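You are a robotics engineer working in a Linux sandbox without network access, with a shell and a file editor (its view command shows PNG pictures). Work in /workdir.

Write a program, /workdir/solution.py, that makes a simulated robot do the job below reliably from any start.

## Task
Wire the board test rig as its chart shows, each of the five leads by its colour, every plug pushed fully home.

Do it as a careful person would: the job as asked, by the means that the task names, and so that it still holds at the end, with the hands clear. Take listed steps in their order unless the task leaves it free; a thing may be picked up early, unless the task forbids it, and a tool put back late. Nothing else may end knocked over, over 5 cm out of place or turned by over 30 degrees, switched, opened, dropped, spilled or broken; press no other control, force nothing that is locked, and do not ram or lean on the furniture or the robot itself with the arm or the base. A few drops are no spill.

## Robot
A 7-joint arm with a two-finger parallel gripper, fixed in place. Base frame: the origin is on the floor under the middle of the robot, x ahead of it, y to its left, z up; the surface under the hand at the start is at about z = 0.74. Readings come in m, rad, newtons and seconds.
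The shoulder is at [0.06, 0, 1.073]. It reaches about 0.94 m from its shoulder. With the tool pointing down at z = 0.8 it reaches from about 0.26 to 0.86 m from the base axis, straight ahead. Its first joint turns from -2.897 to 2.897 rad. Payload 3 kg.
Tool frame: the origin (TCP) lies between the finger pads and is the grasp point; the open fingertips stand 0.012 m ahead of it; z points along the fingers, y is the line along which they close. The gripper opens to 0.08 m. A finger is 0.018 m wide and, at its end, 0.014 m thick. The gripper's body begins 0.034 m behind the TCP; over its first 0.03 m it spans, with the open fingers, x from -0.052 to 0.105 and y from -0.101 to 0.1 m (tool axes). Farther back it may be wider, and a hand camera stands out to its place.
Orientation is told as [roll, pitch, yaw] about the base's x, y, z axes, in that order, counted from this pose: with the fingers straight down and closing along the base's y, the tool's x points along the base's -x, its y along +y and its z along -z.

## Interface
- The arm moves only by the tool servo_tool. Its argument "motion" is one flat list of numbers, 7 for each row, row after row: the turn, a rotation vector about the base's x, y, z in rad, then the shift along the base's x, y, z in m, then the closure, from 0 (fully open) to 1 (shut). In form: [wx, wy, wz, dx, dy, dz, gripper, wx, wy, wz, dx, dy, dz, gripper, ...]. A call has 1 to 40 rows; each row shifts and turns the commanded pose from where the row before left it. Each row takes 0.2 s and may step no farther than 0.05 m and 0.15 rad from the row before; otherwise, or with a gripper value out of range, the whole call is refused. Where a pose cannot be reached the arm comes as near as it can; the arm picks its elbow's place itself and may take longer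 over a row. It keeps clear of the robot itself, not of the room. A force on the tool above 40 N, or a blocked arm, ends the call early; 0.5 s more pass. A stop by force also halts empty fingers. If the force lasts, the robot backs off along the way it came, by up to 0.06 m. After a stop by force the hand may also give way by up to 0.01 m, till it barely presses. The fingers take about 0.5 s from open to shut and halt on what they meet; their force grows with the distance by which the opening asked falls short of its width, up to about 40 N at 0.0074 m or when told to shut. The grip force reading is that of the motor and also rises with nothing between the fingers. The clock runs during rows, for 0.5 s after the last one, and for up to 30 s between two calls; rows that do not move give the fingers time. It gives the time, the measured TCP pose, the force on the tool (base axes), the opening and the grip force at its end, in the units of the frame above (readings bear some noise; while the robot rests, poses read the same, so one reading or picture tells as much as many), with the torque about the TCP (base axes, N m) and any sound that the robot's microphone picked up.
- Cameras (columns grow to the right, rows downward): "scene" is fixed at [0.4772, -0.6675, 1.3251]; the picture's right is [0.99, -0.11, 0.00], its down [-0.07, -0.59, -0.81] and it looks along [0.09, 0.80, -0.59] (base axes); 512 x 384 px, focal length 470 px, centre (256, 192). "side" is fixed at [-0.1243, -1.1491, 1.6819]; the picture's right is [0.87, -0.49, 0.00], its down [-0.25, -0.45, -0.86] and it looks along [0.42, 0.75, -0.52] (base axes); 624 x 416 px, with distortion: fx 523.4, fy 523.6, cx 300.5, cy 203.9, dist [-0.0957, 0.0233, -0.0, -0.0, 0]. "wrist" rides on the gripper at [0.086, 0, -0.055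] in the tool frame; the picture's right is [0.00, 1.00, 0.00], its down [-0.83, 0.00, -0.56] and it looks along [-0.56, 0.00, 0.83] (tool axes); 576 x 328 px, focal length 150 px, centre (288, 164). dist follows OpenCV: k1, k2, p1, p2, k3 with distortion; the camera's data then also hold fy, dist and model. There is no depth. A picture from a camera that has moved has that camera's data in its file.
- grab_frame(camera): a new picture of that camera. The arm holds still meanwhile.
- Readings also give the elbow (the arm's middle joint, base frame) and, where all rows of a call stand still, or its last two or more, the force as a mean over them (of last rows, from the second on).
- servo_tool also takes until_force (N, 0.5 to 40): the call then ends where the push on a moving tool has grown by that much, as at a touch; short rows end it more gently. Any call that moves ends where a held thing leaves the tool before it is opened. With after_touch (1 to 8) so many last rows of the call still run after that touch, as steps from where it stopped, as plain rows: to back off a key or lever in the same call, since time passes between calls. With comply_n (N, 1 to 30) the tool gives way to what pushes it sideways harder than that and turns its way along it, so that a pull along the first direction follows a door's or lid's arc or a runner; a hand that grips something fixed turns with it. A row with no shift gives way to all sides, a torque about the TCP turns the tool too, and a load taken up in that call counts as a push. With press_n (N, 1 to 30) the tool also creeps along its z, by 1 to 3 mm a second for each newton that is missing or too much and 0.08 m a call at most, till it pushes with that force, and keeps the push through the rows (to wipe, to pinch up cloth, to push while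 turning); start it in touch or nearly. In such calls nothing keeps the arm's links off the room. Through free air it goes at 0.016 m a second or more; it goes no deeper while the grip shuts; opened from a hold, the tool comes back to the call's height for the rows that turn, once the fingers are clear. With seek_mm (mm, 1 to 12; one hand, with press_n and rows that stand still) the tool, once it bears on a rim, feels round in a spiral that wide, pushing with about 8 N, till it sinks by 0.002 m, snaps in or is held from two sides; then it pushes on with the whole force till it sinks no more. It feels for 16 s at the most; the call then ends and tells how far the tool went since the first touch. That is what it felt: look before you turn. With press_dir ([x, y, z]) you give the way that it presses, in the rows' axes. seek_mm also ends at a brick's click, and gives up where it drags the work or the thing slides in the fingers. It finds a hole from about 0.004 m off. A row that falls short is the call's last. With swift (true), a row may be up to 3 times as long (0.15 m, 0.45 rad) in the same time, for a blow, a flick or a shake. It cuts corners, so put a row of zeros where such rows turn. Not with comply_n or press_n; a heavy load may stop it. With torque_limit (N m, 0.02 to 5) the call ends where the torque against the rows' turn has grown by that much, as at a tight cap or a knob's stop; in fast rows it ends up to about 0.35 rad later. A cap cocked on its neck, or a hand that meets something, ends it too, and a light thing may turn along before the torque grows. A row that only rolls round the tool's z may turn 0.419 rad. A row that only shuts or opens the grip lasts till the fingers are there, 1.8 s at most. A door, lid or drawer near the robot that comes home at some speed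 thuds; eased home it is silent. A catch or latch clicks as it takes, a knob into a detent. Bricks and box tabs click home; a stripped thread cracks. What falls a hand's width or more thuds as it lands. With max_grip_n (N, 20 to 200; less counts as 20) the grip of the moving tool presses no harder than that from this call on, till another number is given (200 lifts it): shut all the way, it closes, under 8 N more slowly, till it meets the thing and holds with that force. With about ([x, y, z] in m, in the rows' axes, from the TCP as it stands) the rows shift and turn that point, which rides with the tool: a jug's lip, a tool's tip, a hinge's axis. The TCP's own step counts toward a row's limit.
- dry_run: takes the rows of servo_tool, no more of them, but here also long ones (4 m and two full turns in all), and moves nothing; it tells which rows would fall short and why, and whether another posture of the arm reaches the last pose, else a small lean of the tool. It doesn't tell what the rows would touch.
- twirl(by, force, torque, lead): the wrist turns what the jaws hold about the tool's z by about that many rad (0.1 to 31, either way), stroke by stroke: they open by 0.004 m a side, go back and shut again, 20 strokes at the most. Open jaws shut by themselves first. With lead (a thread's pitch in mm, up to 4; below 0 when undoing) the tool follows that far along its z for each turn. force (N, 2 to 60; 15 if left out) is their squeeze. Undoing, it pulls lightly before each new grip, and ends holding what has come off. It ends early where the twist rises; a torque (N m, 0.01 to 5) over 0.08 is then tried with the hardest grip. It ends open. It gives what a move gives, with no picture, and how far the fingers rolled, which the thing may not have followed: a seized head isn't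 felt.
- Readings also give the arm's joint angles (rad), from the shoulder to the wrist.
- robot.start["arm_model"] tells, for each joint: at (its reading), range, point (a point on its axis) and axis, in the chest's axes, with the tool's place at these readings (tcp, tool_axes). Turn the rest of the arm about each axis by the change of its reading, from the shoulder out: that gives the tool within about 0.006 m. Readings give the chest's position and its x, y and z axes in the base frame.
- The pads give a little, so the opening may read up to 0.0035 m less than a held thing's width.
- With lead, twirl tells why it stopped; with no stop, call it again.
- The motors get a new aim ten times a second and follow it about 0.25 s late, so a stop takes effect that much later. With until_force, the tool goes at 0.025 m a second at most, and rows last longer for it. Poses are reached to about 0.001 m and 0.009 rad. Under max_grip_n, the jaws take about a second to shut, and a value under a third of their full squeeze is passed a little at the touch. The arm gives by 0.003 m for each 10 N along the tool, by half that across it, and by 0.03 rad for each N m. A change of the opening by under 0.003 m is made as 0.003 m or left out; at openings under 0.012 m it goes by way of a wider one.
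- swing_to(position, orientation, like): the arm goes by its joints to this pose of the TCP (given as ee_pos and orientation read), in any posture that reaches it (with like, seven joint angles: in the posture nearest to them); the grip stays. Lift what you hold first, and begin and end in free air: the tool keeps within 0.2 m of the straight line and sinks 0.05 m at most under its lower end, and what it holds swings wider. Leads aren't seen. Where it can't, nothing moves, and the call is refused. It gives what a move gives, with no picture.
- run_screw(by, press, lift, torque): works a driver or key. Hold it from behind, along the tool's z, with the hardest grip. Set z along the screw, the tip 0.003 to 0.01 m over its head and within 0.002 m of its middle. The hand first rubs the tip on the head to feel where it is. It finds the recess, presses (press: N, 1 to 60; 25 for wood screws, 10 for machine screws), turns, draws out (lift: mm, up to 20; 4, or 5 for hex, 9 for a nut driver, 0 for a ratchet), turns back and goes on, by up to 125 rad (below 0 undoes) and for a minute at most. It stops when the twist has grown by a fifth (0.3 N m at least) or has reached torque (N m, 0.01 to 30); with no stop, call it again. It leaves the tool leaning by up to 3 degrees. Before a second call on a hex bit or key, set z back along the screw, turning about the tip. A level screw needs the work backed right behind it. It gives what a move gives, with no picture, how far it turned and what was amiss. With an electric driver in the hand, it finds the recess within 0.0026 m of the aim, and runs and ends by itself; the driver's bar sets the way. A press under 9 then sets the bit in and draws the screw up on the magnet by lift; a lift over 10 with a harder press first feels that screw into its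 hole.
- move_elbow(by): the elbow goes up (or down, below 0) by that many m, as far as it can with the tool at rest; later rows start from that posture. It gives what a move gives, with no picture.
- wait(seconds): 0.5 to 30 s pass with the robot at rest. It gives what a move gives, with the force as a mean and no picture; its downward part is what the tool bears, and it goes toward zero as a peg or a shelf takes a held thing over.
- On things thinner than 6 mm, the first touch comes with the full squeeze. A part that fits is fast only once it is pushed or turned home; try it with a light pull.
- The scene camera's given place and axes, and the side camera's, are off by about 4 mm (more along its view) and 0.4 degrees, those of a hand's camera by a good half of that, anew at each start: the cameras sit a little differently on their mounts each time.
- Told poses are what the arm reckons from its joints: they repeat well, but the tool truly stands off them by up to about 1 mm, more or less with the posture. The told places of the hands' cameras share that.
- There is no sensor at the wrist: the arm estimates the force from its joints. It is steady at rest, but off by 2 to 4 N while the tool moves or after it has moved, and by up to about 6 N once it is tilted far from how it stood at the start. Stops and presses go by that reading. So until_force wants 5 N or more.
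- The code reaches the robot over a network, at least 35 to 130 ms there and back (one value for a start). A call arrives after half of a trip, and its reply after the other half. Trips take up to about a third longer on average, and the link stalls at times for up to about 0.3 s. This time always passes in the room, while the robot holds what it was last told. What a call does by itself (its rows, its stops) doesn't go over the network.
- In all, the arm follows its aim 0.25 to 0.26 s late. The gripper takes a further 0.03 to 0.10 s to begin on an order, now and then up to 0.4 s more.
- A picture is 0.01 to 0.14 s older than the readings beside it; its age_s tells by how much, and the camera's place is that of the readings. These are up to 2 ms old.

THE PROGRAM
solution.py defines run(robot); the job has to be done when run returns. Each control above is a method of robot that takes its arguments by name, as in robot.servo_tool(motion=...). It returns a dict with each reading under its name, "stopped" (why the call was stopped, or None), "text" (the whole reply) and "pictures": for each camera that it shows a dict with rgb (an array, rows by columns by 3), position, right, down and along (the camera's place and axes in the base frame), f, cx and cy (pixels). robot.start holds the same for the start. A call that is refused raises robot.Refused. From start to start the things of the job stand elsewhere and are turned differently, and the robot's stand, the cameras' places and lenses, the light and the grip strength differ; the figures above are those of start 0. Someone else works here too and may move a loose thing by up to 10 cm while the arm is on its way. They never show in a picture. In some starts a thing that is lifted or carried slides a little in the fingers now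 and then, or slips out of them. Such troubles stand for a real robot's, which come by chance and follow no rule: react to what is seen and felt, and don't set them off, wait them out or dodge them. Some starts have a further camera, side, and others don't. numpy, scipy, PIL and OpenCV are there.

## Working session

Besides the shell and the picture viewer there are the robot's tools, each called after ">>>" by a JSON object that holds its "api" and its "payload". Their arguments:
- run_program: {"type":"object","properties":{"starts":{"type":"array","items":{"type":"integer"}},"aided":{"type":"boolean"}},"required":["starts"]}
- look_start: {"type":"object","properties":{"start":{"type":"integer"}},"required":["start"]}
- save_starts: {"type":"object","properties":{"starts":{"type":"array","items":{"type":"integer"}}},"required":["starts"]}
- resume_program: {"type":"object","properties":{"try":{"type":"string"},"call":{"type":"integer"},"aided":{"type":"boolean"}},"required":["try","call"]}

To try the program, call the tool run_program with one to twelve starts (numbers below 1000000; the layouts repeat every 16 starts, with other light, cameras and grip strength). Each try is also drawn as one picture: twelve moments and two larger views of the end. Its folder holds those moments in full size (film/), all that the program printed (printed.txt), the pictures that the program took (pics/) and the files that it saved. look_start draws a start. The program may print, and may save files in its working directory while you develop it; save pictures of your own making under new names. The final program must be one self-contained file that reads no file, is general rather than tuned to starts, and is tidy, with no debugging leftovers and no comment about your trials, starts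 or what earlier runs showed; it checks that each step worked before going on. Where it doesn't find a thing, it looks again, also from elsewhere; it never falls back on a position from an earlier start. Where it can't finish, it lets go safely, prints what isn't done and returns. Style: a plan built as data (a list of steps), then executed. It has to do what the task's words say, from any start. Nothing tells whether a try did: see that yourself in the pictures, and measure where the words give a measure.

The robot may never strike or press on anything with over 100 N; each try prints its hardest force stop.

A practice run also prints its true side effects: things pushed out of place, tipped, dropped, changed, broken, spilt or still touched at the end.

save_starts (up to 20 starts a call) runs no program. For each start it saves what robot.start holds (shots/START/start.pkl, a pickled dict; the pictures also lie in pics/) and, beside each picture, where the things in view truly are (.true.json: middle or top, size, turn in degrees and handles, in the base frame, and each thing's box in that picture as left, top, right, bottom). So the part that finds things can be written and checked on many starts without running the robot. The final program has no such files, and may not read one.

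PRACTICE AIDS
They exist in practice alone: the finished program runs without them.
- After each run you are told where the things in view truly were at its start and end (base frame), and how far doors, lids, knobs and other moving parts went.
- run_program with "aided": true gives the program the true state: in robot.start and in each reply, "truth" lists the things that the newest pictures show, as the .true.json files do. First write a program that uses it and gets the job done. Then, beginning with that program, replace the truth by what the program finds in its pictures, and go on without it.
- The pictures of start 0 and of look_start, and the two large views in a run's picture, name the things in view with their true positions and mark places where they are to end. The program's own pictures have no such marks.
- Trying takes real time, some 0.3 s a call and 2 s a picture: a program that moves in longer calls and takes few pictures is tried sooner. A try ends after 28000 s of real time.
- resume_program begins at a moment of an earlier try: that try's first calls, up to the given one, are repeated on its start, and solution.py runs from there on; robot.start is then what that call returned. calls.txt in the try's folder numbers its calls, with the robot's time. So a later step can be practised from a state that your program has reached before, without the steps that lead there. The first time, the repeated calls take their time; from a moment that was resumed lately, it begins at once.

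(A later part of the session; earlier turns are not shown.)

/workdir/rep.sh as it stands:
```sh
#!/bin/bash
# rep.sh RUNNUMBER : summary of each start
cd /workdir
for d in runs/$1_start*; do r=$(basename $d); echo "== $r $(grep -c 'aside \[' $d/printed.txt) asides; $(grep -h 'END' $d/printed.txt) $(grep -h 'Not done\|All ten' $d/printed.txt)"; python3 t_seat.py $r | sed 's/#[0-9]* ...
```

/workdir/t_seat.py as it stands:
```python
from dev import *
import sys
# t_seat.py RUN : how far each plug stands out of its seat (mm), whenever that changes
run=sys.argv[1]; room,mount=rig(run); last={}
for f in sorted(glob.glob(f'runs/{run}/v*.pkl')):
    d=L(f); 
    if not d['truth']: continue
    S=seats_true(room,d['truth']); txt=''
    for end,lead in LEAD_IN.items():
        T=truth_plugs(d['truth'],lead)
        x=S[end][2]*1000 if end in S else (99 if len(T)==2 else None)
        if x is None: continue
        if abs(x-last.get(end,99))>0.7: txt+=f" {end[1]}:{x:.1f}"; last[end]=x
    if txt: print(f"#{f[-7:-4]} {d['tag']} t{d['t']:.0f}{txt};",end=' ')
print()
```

>>> {"api": "run_program", "payload": {"starts": [139,131,133,134,135], "aided": true}}

```text
start 139: the program ran to its end; ended at 1452 s after 1236 calls; force stops 0; side effects: none; picture: runs/037_start139/film.png
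truly, at the start (base frame, m): red test lead middle [0.327, 0.63, 0.743]; red banana plug middle [0.36, 0.535, 0.746], turned -149.0 degrees; red banana plug middle [0.395, 0.557, 0.746], turned -149.0 degrees; yellow test lead middle [0.538, 0.321, 0.743]; yellow banana plug middle [0.482, 0.41, 0.746], turned 21.0 degrees; yellow banana plug middle [0.521, 0.425, 0.746], turned 21.0 degrees; black test lead middle [0.365, 0.615, 0.745]; black banana plug middle [0.476, 0.515, 0.746], turned -123.0 degrees; black banana plug middle [0.499, 0.55, 0.746], turned -123.0 degrees; white usb lead middle [0.646, 0.198, 0.742]; white wide usb plug middle [0.593, 0.279, 0.744], turned 20.0 degrees; white small usb plug middle [0.633, 0.294, 0.744], turned 20.0 degrees; blue usb lead middle [0.676, 0.302, 0.742]; blue wide usb plug middle [0.599, 0.369, 0.744], turned 37.0 degrees; blue small usb plug middle [0.633, 0.394, 0.744], turned 37.0 degrees
truly, at the end (base frame, m): red test lead middle [0.406, 0.618, 0.779]; red banana plug middle [0.469, 0.638, 0.787], turned 136.0 degrees; red banana plug middle [0.412, 0.697, 0.766], turned -45.0 degrees; yellow test lead middle [0.563, 0.611, 0.844]; yellow banana plug middle [0.49, 0.617, 0.787], turned -89.0 degrees; yellow banana plug middle [0.575, 0.544, 0.779], turned 136.0 degrees; black test lead middle [0.433, 0.595, 0.772]; black banana plug middle [0.602, 0.517, 0.779], turned 135.0 degrees; black banana plug middle [0.358, 0.751, 0.766], turned -45.0 degrees; white usb lead middle [0.699, 0.273, 0.747]; white wide usb plug middle [0.783, 0.309, 0.754], turned -45.0 degrees; white small usb plug middle [0.728, 0.364, 0.753], turned -45.0 degrees; blue usb lead middle [0.613, 0.36, 0.747]; blue wide usb plug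 middle [0.697, 0.396, 0.753], turned -45.0 degrees; blue small usb plug middle [0.618, 0.46, 0.753], turned -45.0 degrees
                                                                                                                                                                                                                                                                                                                                                                                                                                                                                                                                                                                                                                                                                                                                                                                                                                                                                                                                                                                                                                                                                                                                                                                                                                                                                                                                                                                                                                                                                                                                                                                                                                                                                                                                                                                                                                                                                                                                                                                                                                                                                                                                                                                                                                                                                                                                                                     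                                                                                                                                                                                                                             .

start 131: the program ran to its end; ended at 1531 s after 1231 calls; force stops 0; side effects: none; picture: runs/037_start131/film.png
truly, at the start (base frame, m): red test lead middle [0.453, 0.173, 0.743]; red banana plug middle [0.419, 0.078, 0.746], turned 173.0 degrees; red banana plug middle [0.461, 0.073, 0.746], turned 173.0 degrees; yellow test lead middle [0.474, -0.093, 0.743]; yellow banana plug middle [0.402, -0.016, 0.746], turned 31.0 degrees; yellow banana plug middle [0.438, 0.006, 0.746], turned 31.0 degrees; black test lead middle [0.576, 0.05, 0.742]; black banana plug middle [0.582, -0.102, 0.746], turned -170.0 degrees; black banana plug middle [0.624, -0.095, 0.746], turned -170.0 degrees; white usb lead middle [0.498, -0.309, 0.742]; white wide usb plug middle [0.485, -0.213, 0.744], turned -5.0 degrees; white small usb plug middle [0.527, -0.217, 0.744], turned -5.0 degrees; blue usb lead middle [0.599, -0.329, 0.742]; blue wide usb plug middle [0.589, -0.228, 0.744], turned -6.0 degrees; blue small usb plug middle [0.63, -0.233, 0.744], turned -6.0 degrees
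truly, at the end (base frame, m): red test lead middle [0.632, 0.14, 0.78]; red banana plug middle [0.683, 0.119, 0.787], turned 91.0 degrees; red banana plug middle [0.684, 0.202, 0.766], turned -89.0 degrees; yellow test lead middle [0.732, 0.035, 0.841]; yellow banana plug middle [0.683, 0.09, 0.787], turned -136.0 degrees; yellow banana plug middle [0.691, -0.022, 0.779], turned 90.0 degrees; black test lead middle [0.665, 0.152, 0.794]; black banana plug middle [0.684, 0.278, 0.766], turned -90.0 degrees; black banana plug middle [0.691, -0.06, 0.779], turned 92.0 degrees; white usb lead middle [0.584, -0.296, 0.747]; white wide usb plug middle [0.673, -0.335, 0.754], turned -90.0 degrees; white small usb plug middle [0.672, -0.257, 0.753], turned -90.0 degrees; blue usb lead middle [0.586, -0.177, 0.747]; blue wide usb plug middle [0.673, -0.213, 0.753], turned -90.0 degrees; blue small usb plug middle [0.662, -0.112, 0.753], turned -89.0 degrees
                                                                                                                                                                                                                                                                                                                                                                                                                                                                                                                                                                                                                                                                                                                                                                                                                                                                                                                                                                                                                                                                                                                                                                                                                                                                                                                                                                                                                                                                                        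                                                                                                                                                                                                                                                                                                                                                                                                                                                                                                                                                                                                                                                                                                                                                                                                                                                                                                                                                                                                                                                                                                          .

start 133: the program ran to its end; ended at 1553 s after 1275 calls; force stops 0; side effects: none; picture: runs/037_start133/film.png
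truly, at the start (base frame, m): red test lead middle [0.297, 0.467, 0.743]; red banana plug middle [0.347, 0.381, 0.746], turned -138.0 degrees; red banana plug middle [0.378, 0.409, 0.746], turned -138.0 degrees; yellow test lead middle [0.479, 0.269, 0.743]; yellow banana plug middle [0.387, 0.32, 0.746], turned 50.0 degrees; yellow banana plug middle [0.414, 0.352, 0.746], turned 50.0 degrees; black test lead middle [0.358, 0.536, 0.742]; black banana plug middle [0.497, 0.475, 0.746], turned -106.0 degrees; black banana plug middle [0.509, 0.516, 0.746], turned -106.0 degrees; white usb lead middle [0.67, 0.134, 0.742]; white wide usb plug middle [0.604, 0.205, 0.744], turned 30.0 degrees; white small usb plug middle [0.64, 0.226, 0.744], turned 30.0 degrees; blue usb lead middle [0.649, 0.374, 0.742]; blue wide usb plug middle [0.565, 0.431, 0.744], turned 44.0 degrees; blue small usb plug middle [0.596, 0.46, 0.744], turned 44.0 degrees
truly, at the end (base frame, m): red test lead middle [0.414, 0.619, 0.777]; red banana plug middle [0.469, 0.638, 0.787], turned 136.0 degrees; red banana plug middle [0.411, 0.697, 0.766], turned -45.0 degrees; yellow test lead middle [0.564, 0.616, 0.839]; yellow banana plug middle [0.49, 0.617, 0.787], turned -90.0 degrees; yellow banana plug middle [0.575, 0.544, 0.779], turned 135.0 degrees; black test lead middle [0.455, 0.598, 0.78]; black banana plug middle [0.358, 0.751, 0.766], turned -45.0 degrees; black banana plug middle [0.602, 0.517, 0.779], turned 136.0 degrees; white usb lead middle [0.713, 0.267, 0.746]; white wide usb plug middle [0.783, 0.309, 0.753], turned -45.0 degrees; white small usb plug middle [0.728, 0.364, 0.753], turned -44.0 degrees; blue usb lead middle [0.592, 0.356, 0.747]; blue wide usb plug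 middle [0.697, 0.396, 0.752], turned 135.0 degrees; blue small usb plug middle [0.618, 0.46, 0.752], turned 135.0 degrees
                                                                                                                                                                                                                                                                                                                                                                                                                                                                                                                                                                                                                                                                                                                                                                                                                                                                                                                                                                                                                                                                                                                                                                                                                                                                                                                                                                                                                                                                                                                                                                                                                                                                                                                                                                                                                                                                                                                                                                                                                                                                                                                                                                                                                                                                                                                                                                     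                                                                                                                                                                                                                             .

start 134: the program ran to its end; ended at 1442 s after 1255 calls; force stops 1, the hardest at 40 N; side effects: none; picture: runs/037_start134/film.png
truly, at the start (base frame, m): red test lead middle [0.288, 0.566, 0.743]; red banana plug middle [0.32, 0.472, 0.746], turned -150.0 degrees; red banana plug middle [0.356, 0.493, 0.746], turned -150.0 degrees; yellow test lead middle [0.448, 0.185, 0.743]; yellow banana plug middle [0.382, 0.266, 0.746], turned 28.0 degrees; yellow banana plug middle [0.419, 0.286, 0.746], turned 27.0 degrees; black test lead middle [0.391, 0.584, 0.742]; black banana plug middle [0.459, 0.449, 0.746], turned -145.0 degrees; black banana plug middle [0.494, 0.473, 0.746], turned -145.0 degrees; white usb lead middle [0.664, 0.171, 0.744]; white wide usb plug middle [0.57, 0.195, 0.744], turned 64.0 degrees; white small usb plug middle [0.59, 0.232, 0.744], turned 63.0 degrees; blue usb lead middle [0.681, 0.235, 0.743]; blue wide usb plug middle [0.619, 0.317, 0.744], turned 27.0 degrees; blue small usb plug middle [0.656, 0.331, 0.744], turned 24.0 degrees
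truly, at the end (base frame, m): red test lead middle [0.405, 0.546, 0.791]; red banana plug middle [0.469, 0.567, 0.787], turned 136.0 degrees; red banana plug middle [0.411, 0.626, 0.766], turned -45.0 degrees; yellow test lead middle [0.564, 0.546, 0.833]; yellow banana plug middle [0.49, 0.547, 0.787], turned -91.0 degrees; yellow banana plug middle [0.575, 0.473, 0.779], turned 135.0 degrees; black test lead middle [0.456, 0.52, 0.772]; black banana plug middle [0.602, 0.446, 0.779], turned 135.0 degrees; black banana plug middle [0.358, 0.68, 0.766], turned -45.0 degrees; white usb lead middle [0.707, 0.199, 0.747]; white wide usb plug middle [0.783, 0.239, 0.754], turned -45.0 degrees; white small usb plug middle [0.728, 0.293, 0.753], turned -45.0 degrees; blue usb lead middle [0.621, 0.287, 0.746]; blue wide usb plug middle [0.697, 0.325, 0.753], turned -45.0 degrees; blue small usb plug middle [0.618, 0.389, 0.753], turned -45.0 degrees
                                                                                                                                                                                                                                                                                                                                                                                                                                                                                                                                                                                                                                                                                                                                                                                                                                                                                                                                                                                                                                                                                                                                                                                                                                                                                                                                                                                                                                                                                             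                                                                                                                                                                                                                                                                                                                                                                                                                                                                                                                                                                                                                                                                                                                                                                                                                                                                                                                                                                                                                                                                                                     .

start 135: the program ran to its end; ended at 1379 s after 1181 calls; force stops 0; side effects: none; picture: runs/037_start135/film.png
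truly, at the start (base frame, m): red test lead middle [0.388, 0.145, 0.743]; red banana plug middle [0.417, 0.049, 0.746], turned -151.0 degrees; red banana plug middle [0.454, 0.069, 0.746], turned -151.0 degrees; yellow test lead middle [0.52, -0.029, 0.743]; yellow banana plug middle [0.519, 0.076, 0.746], turned -11.0 degrees; yellow banana plug middle [0.56, 0.068, 0.746], turned -11.0 degrees; black test lead middle [0.597, 0.131, 0.742]; black banana plug middle [0.576, -0.02, 0.746], turned -180.0 degrees; black banana plug middle [0.618, -0.02, 0.746], turned -180.0 degrees; white usb lead middle [0.492, -0.29, 0.742]; white wide usb plug middle [0.514, -0.196, 0.744], turned -26.0 degrees; white small usb plug middle [0.552, -0.214, 0.744], turned -26.0 degrees; blue usb lead middle [0.597, -0.271, 0.742]; blue wide usb plug middle [0.603, -0.169, 0.744], turned -15.0 degrees; blue small usb plug middle [0.643, -0.181, 0.744], turned -15.0 degrees
truly, at the end (base frame, m): red test lead middle [0.638, 0.19, 0.773]; red banana plug middle [0.683, 0.169, 0.787], turned 91.0 degrees; red banana plug middle [0.684, 0.252, 0.766], turned -90.0 degrees; yellow test lead middle [0.733, 0.086, 0.839]; yellow banana plug middle [0.683, 0.14, 0.787], turned -135.0 degrees; yellow banana plug middle [0.691, 0.028, 0.779], turned 91.0 degrees; black test lead middle [0.653, 0.191, 0.783]; black banana plug middle [0.684, 0.328, 0.766], turned -90.0 degrees; black banana plug middle [0.691, -0.01, 0.779], turned 94.0 degrees; white usb lead middle [0.588, -0.255, 0.747]; white wide usb plug middle [0.673, -0.285, 0.754], turned -90.0 degrees; white small usb plug middle [0.672, -0.207, 0.753], turned -90.0 degrees; blue usb lead middle [0.58, -0.118, 0.747]; blue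 wide usb plug middle [0.673, -0.163, 0.753], turned -90.0 degrees; blue small usb plug middle [0.662, -0.062, 0.753], turned -90.0 degrees
                                                                                                                                                                                                                                                                                                                                                                                                                                                                                                                                                                                                                                                                                                                                                                                                                                                                                                                                                                                                                                                                                                                                                                                                                                                                                                                                                                                                                                                                                                                                                                                                                                                                                                                                                                                                                                                                                                                                                                                                                                                                                                                                                                                                                                                                                                                                                    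                                                                                                                                                                                                                                              .
```

```bash
cd /workdir && ./rep.sh 037
```

```text
== 037_start131 4 asides; END 1530.8  All ten plugs are home.
t281 -:-0.6; t481 +:-0.6; t571 A:-0.6; t776 BAT+:-0.3; t881 COM:-0.6; t996 USB:0.4; t1076 OUT:-0.1; t1161 5V:0.4; t1304 IN:-0.0; t1469 BAT-:-0.3; 
== 037_start133 4 asides; END 1553.1  All ten plugs are home.
t192 -:-0.9; t386 +:-0.2; t479 A:-1.2; t676 BAT+:-0.9; t772 COM:-1.2; t1037 OUT:0.1; t1116 USB:-0.2; t1195 IN:-0.2; t1279 5V:1.2; t1467 BAT-:-0.9; 
    [short] [-2.4904 -0.88   48.3461] [ 2.   1.6 -0.1] [0.487, 1.321, -0.22, 0.391, 0.108, 1.532, -0.846] clock: 1470.5
Trouble in step ('inspect', 'hub'): the arm fell short of its goal
== 037_start134 4 asides; END 1441.7  All ten plugs are home.
t251 -:0.2; t362 +:0.9; t443 A:-1.1; t743 BAT+:-0.9; t844 COM:-1.1; t949 USB:0.7; t1020 OUT:0.7; t1153 IN:0.4; t1229 5V:0.9; t1382 BAT-:-0.9; 
Trouble in step ('set_aside', 'black', (-220, 90, 0)): the fingers closed on nothing
    [stop] 544.3 stopped in row 1: the force on the tool passed its limit at  [0.8, -0.5, -2.0] [0.2977, 0.6505, 0.7531]
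== 037_start135 3 asides; END 1379.5  All ten plugs are home.
t258 -:0.5; t448 +:0.2; t534 A:-0.5; t732 BAT+:-0.5; t822 COM:-0.5; t927 USB:0.4; t1001 OUT:0.0; t1076 IN:-0.1; t1156 5V:-0.1; t1320 BAT-:-0.5; 
== 037_start139 4 asides; END 1451.8  All ten plugs are home.
t320 -:0.6; t438 +:1.3; t526 A:-1.1; t587 +:0.6; t725 BAT+:-1.0; t821 COM:-1.1; t930 USB:0.7; t1006 OUT:1.1; t1082 IN:0.8; t1228 5V:2.0; t1388 BAT-:-1.0; 
```

```bash
cd /workdir && cat t_seat.py chk.py; grep -n -B12 -A3 "stop\]" runs/037_start134/printed.txt | cut -c1-200
```

```text
from dev import *
import sys
# t_seat.py RUN : how far each plug stands out of its seat (mm), whenever that changes
run=sys.argv[1]; room,mount=rig(run); last={}
for f in sorted(glob.glob(f'runs/{run}/v*.pkl')):
    d=L(f); 
    if not d['truth']: continue
    S=seats_true(room,d['truth']); txt=''
    for end,lead in LEAD_IN.items():
        T=truth_plugs(d['truth'],lead)
        x=S[end][2]*1000 if end in S else (99 if len(T)==2 else None)
        if x is None: continue
        if abs(x-last.get(end,99))>0.7: txt+=f" {end[1]}:{x:.1f}"; last[end]=x
    if txt: print(f"#{f[-7:-4]} {d['tag']} t{d['t']:.0f}{txt};",end=' ')
print()
import sys,numpy as np
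# usage: chk.py "start: x y z; ..." in the order red,red,yellow,yellow,black,black,white wide,white small,blue wide,blue small (mm)
T={'-':(684,378,766),'+':(684,302,766),'A':(683,219,787),'COM':(683,190,787),'BAT+':(691,78,779),'BAT-':(691,40,779),'USB':(662,-12,753),'OUT':(673,-113,753),'IN':(672,-157,753),'5V':(673,-235,754)}
for arg in sys.argv[1:]:
    name,rest=arg.split(':'); P=np.array([[float(x) for x in p.split()] for p in rest.split(';')])
    lab=[]
    for k,(a,b) in enumerate((('+','A'),('BAT+','COM'),('-','BAT-'))):
        lab+=[a,b] if P[2*k,2]<P[2*k+1,2] else [b,a]
    lab+=['5V','IN','OUT','USB']
    Q=np.array([T[l] for l in lab],float); best=None
    for yaw in (0,45):
        c,s=np.cos(np.radians(yaw)),np.sin(np.radians(yaw)); R=np.array([[c,-s,0],[s,c,0],[0,0,1]])
        d=P@R-Q; up=Q[:,2]>770; off=np.array([d[up,0].mean(),d[:,1].mean(),0]); d-=off
        if best is None or abs(d).sum()<abs(best).sum(): best=d
    print(name,'out:',' '.join(f"{l} {(d[2] if T[l][2]>770 else -d[0]):.1f}" for l,d in zip(lab,best)),'| max side %.1f'%abs(best[:,1]).max())
39-    push -0.1:6 -0.2:11 -0.2:17 -0.3:20 -0.4:26 | side [-0.1  0.1] [2. 7.]
40-set_aside black (-220, 90, 0) 438.5
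41-    find 0.87 banana [-70, 22, 5] y-96 d0 r0 #70 true-est [1.6, -0.0, -0.1] yaw 0 dip 0
42-    shift grasp cable 0.143 skew -0.8 cov 0.115 146 0 [8.  0.  7.1]
43-    touch 4.1
44-    touch 4.0
45-    grip 0.0 21.3
46-Trouble in step ('set_aside', 'black', (-220, 90, 0)): the fingers closed on nothing
47-set_aside black (-220, 90, 0) 498.7
48-    find 0.84 banana [-70, 25, 5] y-95 d0 r0 #77 true-est [1.4, 0.6, -0.1] yaw -0 dip 0
49-    shift grasp cable 0.208 skew 0.8 cov 0.104 169 180 [-8.   0.   7.1]
50-    touch 0.4
51:    [stop] 544.3 stopped in row 1: the force on the tool passed its limit at  [0.8, -0.5, -2.0] [0.2977, 0.6505, 0.7531]
52-    grip 0.0027 26.7
53-    aside [-210.  180.    2.] 30
54-    find 0.89 banana [-57, 53, 5] y-46 d0 r0 #84 true-est [0.8, -0.4, -0.1] yaw -1 dip 0
```

>>> {"api": "run_program", "payload": {"starts": [144,145,141,142,155,132], "aided": true}}

```text
start 144: the program ran to its end; ended at 1629 s after 1349 calls; force stops 0; side effects: none; picture: runs/038_start144/film.png
truly, at the start (base frame, m): red test lead middle [0.512, 0.359, 0.743]; red banana plug middle [0.489, 0.262, 0.746], turned 179.0 degrees; red banana plug middle [0.531, 0.261, 0.746], turned 179.0 degrees; yellow test lead middle [0.467, 0.023, 0.743]; yellow banana plug middle [0.458, 0.128, 0.746], turned -7.0 degrees; yellow banana plug middle [0.5, 0.123, 0.746], turned -7.0 degrees; black test lead middle [0.59, 0.277, 0.742]; black banana plug middle [0.601, 0.125, 0.746], turned -168.0 degrees; black banana plug middle [0.642, 0.134, 0.746], turned -168.0 degrees; white usb lead middle [0.462, -0.226, 0.742]; white wide usb plug middle [0.474, -0.129, 0.744], turned -20.0 degrees; white small usb plug middle [0.514, -0.144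, 0.744], turned -20.0 degrees; blue usb lead middle [0.569, -0.185, 0.742]; blue wide usb plug middle [0.583, -0.085, 0.744], turned -20.0 degrees; blue small usb plug middle [0.622, -0.099, 0.744], turned -20.0 degrees
truly, at the end (base frame, m): red test lead middle [0.622, 0.251, 0.793]; red banana plug middle [0.683, 0.219, 0.787], turned 91.0 degrees; red banana plug middle [0.684, 0.302, 0.766], turned -90.0 degrees; yellow test lead middle [0.733, 0.135, 0.84]; yellow banana plug middle [0.683, 0.19, 0.787], turned -134.0 degrees; yellow banana plug middle [0.691, 0.078, 0.779], turned 90.0 degrees; black test lead middle [0.661, 0.213, 0.78]; black banana plug middle [0.691, 0.04, 0.779], turned -179.0 degrees; black banana plug middle [0.684, 0.378, 0.766], turned -90.0 degrees; white usb lead middle [0.59, -0.208, 0.747]; white wide usb plug middle [0.673, -0.235, 0.754], turned -90.0 degrees; white small usb plug middle [0.672, -0.157, 0.753], turned -90.0 degrees; blue usb lead middle [0.579, -0.067, 0.746]; blue wide usb plug middle [0.672, -0.113, 0.752], turned -90.0 degrees; blue small usb plug middle [0.662, -0.012, 0.753], turned -90.0 degrees
                                                                                                                                                                                                                                                                                                                                                                                                                                                                                                                                                                                                                                                                                                                                                                                                                                                                                                                                                                                                                                                                                                                                                                                                                                                            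                                                                                                                                                                                                                                                                                                                                                                                                                                                                                                                                                                                                                                                                                                                                                                                                                                                                                                                                                                                                                                                                                                                                                                                                                                                                                                                                      .

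start 145: the program ran to its end; ended at 1380 s after 1213 calls; force stops 0; side effects: none; picture: runs/038_start145/film.png
truly, at the start (base frame, m): red test lead middle [0.329, 0.381, 0.743]; red banana plug middle [0.338, 0.281, 0.746], turned -162.0 degrees; red banana plug middle [0.378, 0.294, 0.746], turned -162.0 degrees; yellow test lead middle [0.503, 0.206, 0.743]; yellow banana plug middle [0.461, 0.302, 0.746], turned 12.0 degrees; yellow banana plug middle [0.502, 0.311, 0.746], turned 12.0 degrees; black test lead middle [0.377, 0.493, 0.742]; black banana plug middle [0.503, 0.408, 0.746], turned -116.0 degrees; black banana plug middle [0.521, 0.446, 0.746], turned -116.0 degrees; white usb lead middle [0.676, 0.055, 0.742]; white wide usb plug middle [0.631, 0.141, 0.744], turned 15.0 degrees; white small usb plug middle [0.672, 0.152, 0.744], turned 15.0 degrees; blue usb lead middle [0.747, 0.151, 0.742]; blue wide usb plug middle [0.675, 0.222, 0.744], turned 34.0 degrees; blue small usb plug middle [0.71, 0.245, 0.744], turned 33.0 degrees
truly, at the end (base frame, m): red test lead middle [0.441, 0.512, 0.79]; red banana plug middle [0.505, 0.532, 0.787], turned 135.0 degrees; red banana plug middle [0.447, 0.591, 0.766], turned -45.0 degrees; yellow test lead middle [0.599, 0.507, 0.842]; yellow banana plug middle [0.525, 0.511, 0.787], turned -90.0 degrees; yellow banana plug middle [0.61, 0.438, 0.779], turned 135.0 degrees; black test lead middle [0.485, 0.489, 0.773]; black banana plug middle [0.637, 0.411, 0.779], turned 135.0 degrees; black banana plug middle [0.393, 0.645, 0.766], turned -45.0 degrees; white usb lead middle [0.74, 0.164, 0.747]; white wide usb plug middle [0.819, 0.203, 0.753], turned -45.0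 degrees; white small usb plug middle [0.763, 0.258, 0.753], turned -44.0 degrees; blue usb lead middle [0.634, 0.256, 0.747]; blue wide usb plug middle [0.732, 0.289, 0.753], turned -45.0 degrees; blue small usb plug middle [0.654, 0.354, 0.753], turned -45.0 degrees
                                                                                                                                                                                                                                                                                                                                                                                                                                                                                                                                                                                                                                                                                                                                                                                                                                                                                                                                                                                                                                                                                                                                                                                                                                                                                                                                                                                                                                                                                                                                                                                                                                                                                                                                                                                                                                                                                                                                                                                                                                                                                                                                                                                                                   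                                                                                                                                                                                                                                                                                                                                                                               .

start 141: the program ran to its end; ended at 1432 s after 1267 calls; force stops 0; side effects: none; picture: runs/038_start141/film.png
truly, at the start (base frame, m): red test lead middle [0.235, 0.513, 0.743]; red banana plug middle [0.295, 0.433, 0.746], turned -131.0 degrees; red banana plug middle [0.322, 0.464, 0.746], turned -131.0 degrees; yellow test lead middle [0.464, 0.331, 0.743]; yellow banana plug middle [0.365, 0.365, 0.746], turned 59.0 degrees; yellow banana plug middle [0.386, 0.401, 0.746], turned 59.0 degrees; black test lead middle [0.387, 0.651, 0.742]; black banana plug middle [0.463, 0.534, 0.746], turned -159.0 degrees; black banana plug middle [0.503, 0.549, 0.746], turned -160.0 degrees; white usb lead middle [0.597, 0.248, 0.742]; white wide usb plug middle [0.543, 0.329, 0.744], turned 21.0 degrees; white small usb plug middle [0.582, 0.343, 0.744], turned 21.0 degrees; blue usb lead middle [0.738, 0.279, 0.742]; blue wide usb plug middle [0.648, 0.326, 0.744], turned 50.0 degrees; blue small usb plug middle [0.676, 0.358, 0.744], turned 50.0 degrees
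truly, at the end (base frame, m): red test lead middle [0.371, 0.652, 0.789]; red banana plug middle [0.434, 0.673, 0.787], turned 135.0 degrees; red banana plug middle [0.376, 0.733, 0.766], turned -45.0 degrees; yellow test lead middle [0.528, 0.654, 0.83]; yellow banana plug middle [0.455, 0.653, 0.787], turned -90.0 degrees; yellow banana plug middle [0.54, 0.579, 0.779], turned 134.0 degrees; black test lead middle [0.416, 0.62, 0.771]; black banana plug middle [0.567, 0.552, 0.779], turned 136.0 degrees; black banana plug middle [0.322, 0.786, 0.766], turned -45.0 degrees; white usb lead middle [0.662, 0.309, 0.747]; white wide usb plug middle [0.748, 0.345, 0.754], turned -45.0 degrees; white small usb plug middle [0.693, 0.4, 0.753], turned -45.0 degrees; blue usb lead middle [0.578, 0.394, 0.747]; blue wide usb plug middle [0.662, 0.431, 0.753], turned -45.0 degrees; blue small usb plug middle [0.583, 0.495, 0.753], turned -45.0 degrees
                                                                                                                                                                                                                                                                                                                                                                                                                                                                                                                                                                                                                                                                                                                                                                                                                                                                                                                                                                                                                                                                                                                                                                                                                                                                                                                                                                                                                                                                                               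                                                                                                                                                                                                                                                                                                                                                                                                                                                                                                                                                                                                                                                                                                                                                                                                                                                                                                                                                                                                                                                                                                   .

start 142: the program ran to its end; ended at 4598 s after 3824 calls; force stops 1, the hardest at 40 N; side effects: none; picture: runs/038_start142/film.png
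truly, at the start (base frame, m): red test lead middle [0.239, 0.538, 0.743]; red banana plug middle [0.321, 0.481, 0.746], turned -112.0 degrees; red banana plug middle [0.337, 0.52, 0.746], turned -112.0 degrees; yellow test lead middle [0.499, 0.29, 0.743]; yellow banana plug middle [0.395, 0.279, 0.746], turned 85.0 degrees; yellow banana plug middle [0.399, 0.32, 0.746], turned 85.0 degrees; black test lead middle [0.382, 0.531, 0.742]; black banana plug middle [0.491, 0.422, 0.746], turned -110.0 degrees; black banana plug middle [0.506, 0.462, 0.746], turned -110.0 degrees; white usb lead middle [0.643, 0.198, 0.742]; white wide usb plug middle [0.548, 0.216, 0.744], turned 68.0 degrees; white small usb plug middle [0.559, 0.239, 0.744], turned 78.0 degrees; blue usb lead middle [0.732, 0.232, 0.742]; blue wide usb plug middle [0.651, 0.293, 0.744], turned 41.0 degrees; blue small usb plug middle [0.683, 0.321, 0.744], turned 41.0 degrees
truly, at the end (base frame, m): red test lead middle [0.369, 0.614, 0.814]; red banana plug middle [0.376, 0.662, 0.766], turned -45.0 degrees; red banana plug middle [0.434, 0.602, 0.787], turned 137.0 degrees; yellow test lead middle [0.527, 0.539, 0.808]; yellow banana plug middle [0.455, 0.582, 0.787], turned -90.0 degrees; yellow banana plug middle [0.539, 0.509, 0.779], turned -133.0 degrees; black test lead middle [0.398, 0.577, 0.804]; black banana plug middle [0.32, 0.712, 0.766], turned -44.0 degrees; black banana plug middle [0.567, 0.482, 0.779], turned 45.0 degrees; white usb lead middle [0.681, 0.232, 0.747]; white wide usb plug middle [0.748, 0.274, 0.754], turned -45.0 degrees; white small usb plug middle [0.692, 0.329, 0.753], turned -45.0 degrees; blue usb lead middle [0.565, 0.325, 0.747]; blue wide usb plug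 middle [0.662, 0.36, 0.753], turned -45.0 degrees; blue small usb plug middle [0.583, 0.424, 0.752], turned -45.0 degrees
                                                                                                                                                                                                                                                                                                                                                                                                                                                                                                                                                                                                                                                                                                                                                                                                                                                                                                                                                                                                                                                                                                                                                                                                                                                                                                                                                                                                                                                                                                                                                                                                                                                                                                                                                                                                                                                                                                                                                                                                                                                                                                                                                                                                                                                                                                                                                                     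                                                                                                                                                                                                                             .

start 155: the program ran to its end; ended at 1884 s after 1626 calls; force stops 0; side effects: none; picture: runs/038_start155/film.png
truly, at the start (base frame, m): red test lead middle [0.327, 0.63, 0.743]; red banana plug middle [0.36, 0.535, 0.746], turned -149.0 degrees; red banana plug middle [0.396, 0.557, 0.746], turned -149.0 degrees; yellow test lead middle [0.538, 0.321, 0.743]; yellow banana plug middle [0.482, 0.41, 0.746], turned 21.0 degrees; yellow banana plug middle [0.521, 0.425, 0.746], turned 21.0 degrees; black test lead middle [0.365, 0.615, 0.745]; black banana plug middle [0.476, 0.515, 0.746], turned -123.0 degrees; black banana plug middle [0.499, 0.55, 0.746], turned -123.0 degrees; white usb lead middle [0.646, 0.198, 0.742]; white wide usb plug middle [0.593, 0.279, 0.744], turned 20.0 degrees; white small usb plug middle [0.633, 0.294, 0.744], turned 20.0 degrees; blue usb lead middle [0.676, 0.302, 0.742]; blue wide usb plug middle [0.599, 0.369, 0.744], turned 37.0 degrees; blue small usb plug middle [0.633, 0.394, 0.744], turned 37.0 degrees
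truly, at the end (base frame, m): red test lead middle [0.413, 0.62, 0.786]; red banana plug middle [0.47, 0.638, 0.787], turned 136.0 degrees; red banana plug middle [0.411, 0.697, 0.766], turned -45.0 degrees; yellow test lead middle [0.563, 0.612, 0.843]; yellow banana plug middle [0.49, 0.618, 0.787], turned -90.0 degrees; yellow banana plug middle [0.575, 0.544, 0.779], turned 135.0 degrees; black test lead middle [0.445, 0.575, 0.79]; black banana plug middle [0.358, 0.751, 0.766], turned -45.0 degrees; black banana plug middle [0.602, 0.517, 0.779], turned 135.0 degrees; white usb lead middle [0.702, 0.271, 0.747]; white wide usb plug middle [0.783, 0.309, 0.754], turned -45.0 degrees; white small usb plug middle [0.728, 0.364, 0.753], turned -43.0 degrees; blue usb lead middle [0.614, 0.359, 0.746]; blue wide usb plug middle [0.697, 0.395, 0.753], turned -45.0 degrees; blue small usb plug middle [0.618, 0.46, 0.753], turned -45.0 degrees
                                                                                                                                                                                                                                                                                                                                                                                                                                                                                                                                                                                                                                                                                                                                                                                                                                                                                                                                                                                                                                                                                                                                                                                                                                                                                                                                                                                                                                                                                               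                                                                                                                                                                                                                                                                                                                                                                                                                                                                                                                                                                                                                                                                                                                                                                                                                                                                                                                                                                                                                                                                                                   .

start 132: the program ran to its end; ended at 1292 s after 1119 calls; force stops 0; side effects: none; picture: runs/038_start132/film.png
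truly, at the start (base frame, m): red test lead middle [0.222, 0.414, 0.743]; red banana plug middle [0.311, 0.369, 0.746], turned -104.0 degrees; red banana plug middle [0.322, 0.41, 0.746], turned -104.0 degrees; yellow test lead middle [0.504, 0.329, 0.743]; yellow banana plug middle [0.442, 0.376, 0.746], turned 29.0 degrees; yellow banana plug middle [0.479, 0.397, 0.746], turned 29.0 degrees; black test lead middle [0.289, 0.549, 0.742]; black banana plug middle [0.39, 0.435, 0.746], turned -130.0 degrees; black banana plug middle [0.417, 0.467, 0.746], turned -130.0 degrees; white usb lead middle [0.691, 0.204, 0.742]; white wide usb plug middle [0.596, 0.221, 0.744], turned 67.0 degrees; white small usb plug middle [0.612, 0.26, 0.744], turned 67.0 degrees; blue usb lead middle [0.611, 0.227, 0.744]; blue wide usb plug middle [0.542, 0.299, 0.744], turned 31.0 degrees; blue small usb plug middle [0.579, 0.32, 0.744], turned 31.0 degrees
truly, at the end (base frame, m): red test lead middle [0.379, 0.584, 0.776]; red banana plug middle [0.434, 0.603, 0.787], turned 139.0 degrees; red banana plug middle [0.376, 0.662, 0.766], turned -45.0 degrees; yellow test lead middle [0.478, 0.571, 0.829]; yellow banana plug middle [0.455, 0.582, 0.787], turned 180.0 degrees; yellow banana plug middle [0.539, 0.509, 0.779], turned 135.0 degrees; black test lead middle [0.42, 0.565, 0.777]; black banana plug middle [0.322, 0.715, 0.766], turned -45.0 degrees; black banana plug middle [0.566, 0.482, 0.779], turned 135.0 degrees; white usb lead middle [0.672, 0.234, 0.747]; white wide usb plug middle [0.748, 0.274, 0.754], turned -45.0 degrees; white small usb plug middle [0.693, 0.329, 0.753], turned -45.0 degrees; blue usb lead middle [0.578, 0.326, 0.748]; blue wide usb plug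 middle [0.661, 0.36, 0.753], turned -45.0 degrees; blue small usb plug middle [0.583, 0.425, 0.753], turned -45.0 degrees
                                                                                                                                                                                                                                                                                                                                                                                                                                                                                                                                                                                                                                                                                                                                                                                                                                                                                                                                                                                                                                                                                                                                                                                                                                                                                                                                                                                                                                                                                                                                                                                                                                                                                                                                                                                                                                                                                                                                                                                                                                                                                                                                                                                                                                                                                                                                                                     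                                                                                                                                                                                                                             .
```

```bash
cd /workdir && ./rep.sh 038 | cut -c1-900
```

```text
== 038_start132 2 asides; END 1291.5  All ten plugs are home.
t180 -:-0.1; t300 +:-0.2; t387 A:-0.6; t572 BAT+:-0.3; t661 COM:-0.6; t765 USB:-0.5; t843 OUT:0.8; t973 IN:-0.9; t1052 5V:0.3; t1206 -:0.6 BAT-:-0.3; 
    look yellow n2 0.65 out 2.0
    look yellow n2 0.67 out 2.5
    look yellow n3 0.72 out 4.0
== 038_start141 4 asides; END 1432.0  All ten plugs are home.
t267 -:0.6; t447 +:-0.2; t532 A:-0.6; t669 BAT+:-0.5; t752 COM:-0.6; t862 USB:-0.2; t936 OUT:0.2; t1078 IN:-0.9; t1220 5V:0.2; t1371 BAT-:-0.5; 
== 038_start142 24 asides; END 4598.4  All ten plugs are home.
t260 -:-0.8; t440 +:-0.8; t648 A:-0.3; t835 BAT+:-0.2; t918 COM:-0.3; t1094 OUT:-0.1; t1171 USB:-1.1; t1320 IN:-0.4; t1400 5V:0.1; t1523 -:-0.1; t1602 -:-0.8; t1740 -:99.0; t1842 -:2.8; t1981 -:99.0; t2160 -:-0.8; t2491 BAT+:99.0; t2537 USB:-0.4; t3430 BAT+:-0.2; t3552 -:-0.1; t3656 -:99.0; t3875 -:1.3; t3991 -:2.8; t4505 -:3.5; t4535 BAT-:-0.2; 
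    [stop] 1360.6 stopped in row 9: the force on the tool passed its limit at  [-1.4, 0.5, -1.0] [0.5551, 0.1535, 0.7523]
Trouble in step ('connect_last', 'black'): the plug is not in its socket
Trouble in step ('connect_last', 'black'): the fingers closed on nothing
Trouble in step ('connect_last', 'black'): the fingers closed on nothing
    [stop] 2470.8 stopped in row 7: the force on the tool changed by as much a [1.8, 9.4, -6.5] [0.5262, 0.5037, 0.8304]
Trouble in step ('connect_last', 'black'): the lead snagged
    [stop] 2473.1 stopped in row 4: the force on the tool changed by as much a [6.3, 9.8, -7.7] [0.5171, 0.4979, 0.8289]
    [stop] 2474.7 stopped in row 1: the force on the tool changed by as much a [2.6, 4.6, 2.6] [0.5186, 0.4993, 0.8218]
    [stop] 2478.2 stopped in row 4: the force on the tool changed by as much a [2.8, 8.7, -7.2] [0.5165, 0.5028, 0.8304]
Trouble in step ('inspect', 'board'): the plug is not in its socket
Trouble in step ('connect', 'yellow', 1, 0): the fingers closed on nothing
Trouble in step ('connect', 'yellow', 1, 0): the plug did not go in
    look yellow n2 0.08 out -3.0
    look yellow n3 0.08 out -3.0
    look black n2 0.68 out 3.0
    look black n3 0.68 out 2.0
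== 038_start144 4 asides; END 1628.5  All ten plugs are home.
t571 -:0.3; t684 +:0.2; t769 A:-1.1; t963 BAT+:-1.0; t1052 COM:-1.1; t1163 USB:0.7; t1242 OUT:1.4; t1321 IN:0.3; t1402 5V:0.6; t1569 BAT-:-1.0; 
Trouble in step ('connect', 'black', 0): the fingers did not get down beside the plug
== 038_start145 2 asides; END 1379.9  All ten plugs are home.
t246 -:0.2; t370 +:0.2; t454 A:-0.7; t576 BAT+:-0.5; t678 COM:-0.7; t789 USB:-0.1; t864 OUT:1.4; t940 IN:0.3; t1091 5V:0.7; t1320 BAT-:-0.5; 
== 038_start155 7 asides; END 1883.6  All ten plugs are home.
t454 -:-0.9; t671 +:-0.3; t764 A:0.1; t1116 BAT+:0.2; t1208 COM:0.1; t1312 USB:-0.7; t1386 OUT:0.5; t1475 IN:-0.6; t1614 5V:0.4; t1823 BAT-:0.2; 
Trouble in step ('connect', 'black', 0): the fingers did not get down beside the plug
Trouble in step ('connect', 'black', 0): the fingers closed on nothing
Trouble in step ('connect', 'black', 0): the fingers did not get down beside the plug
```

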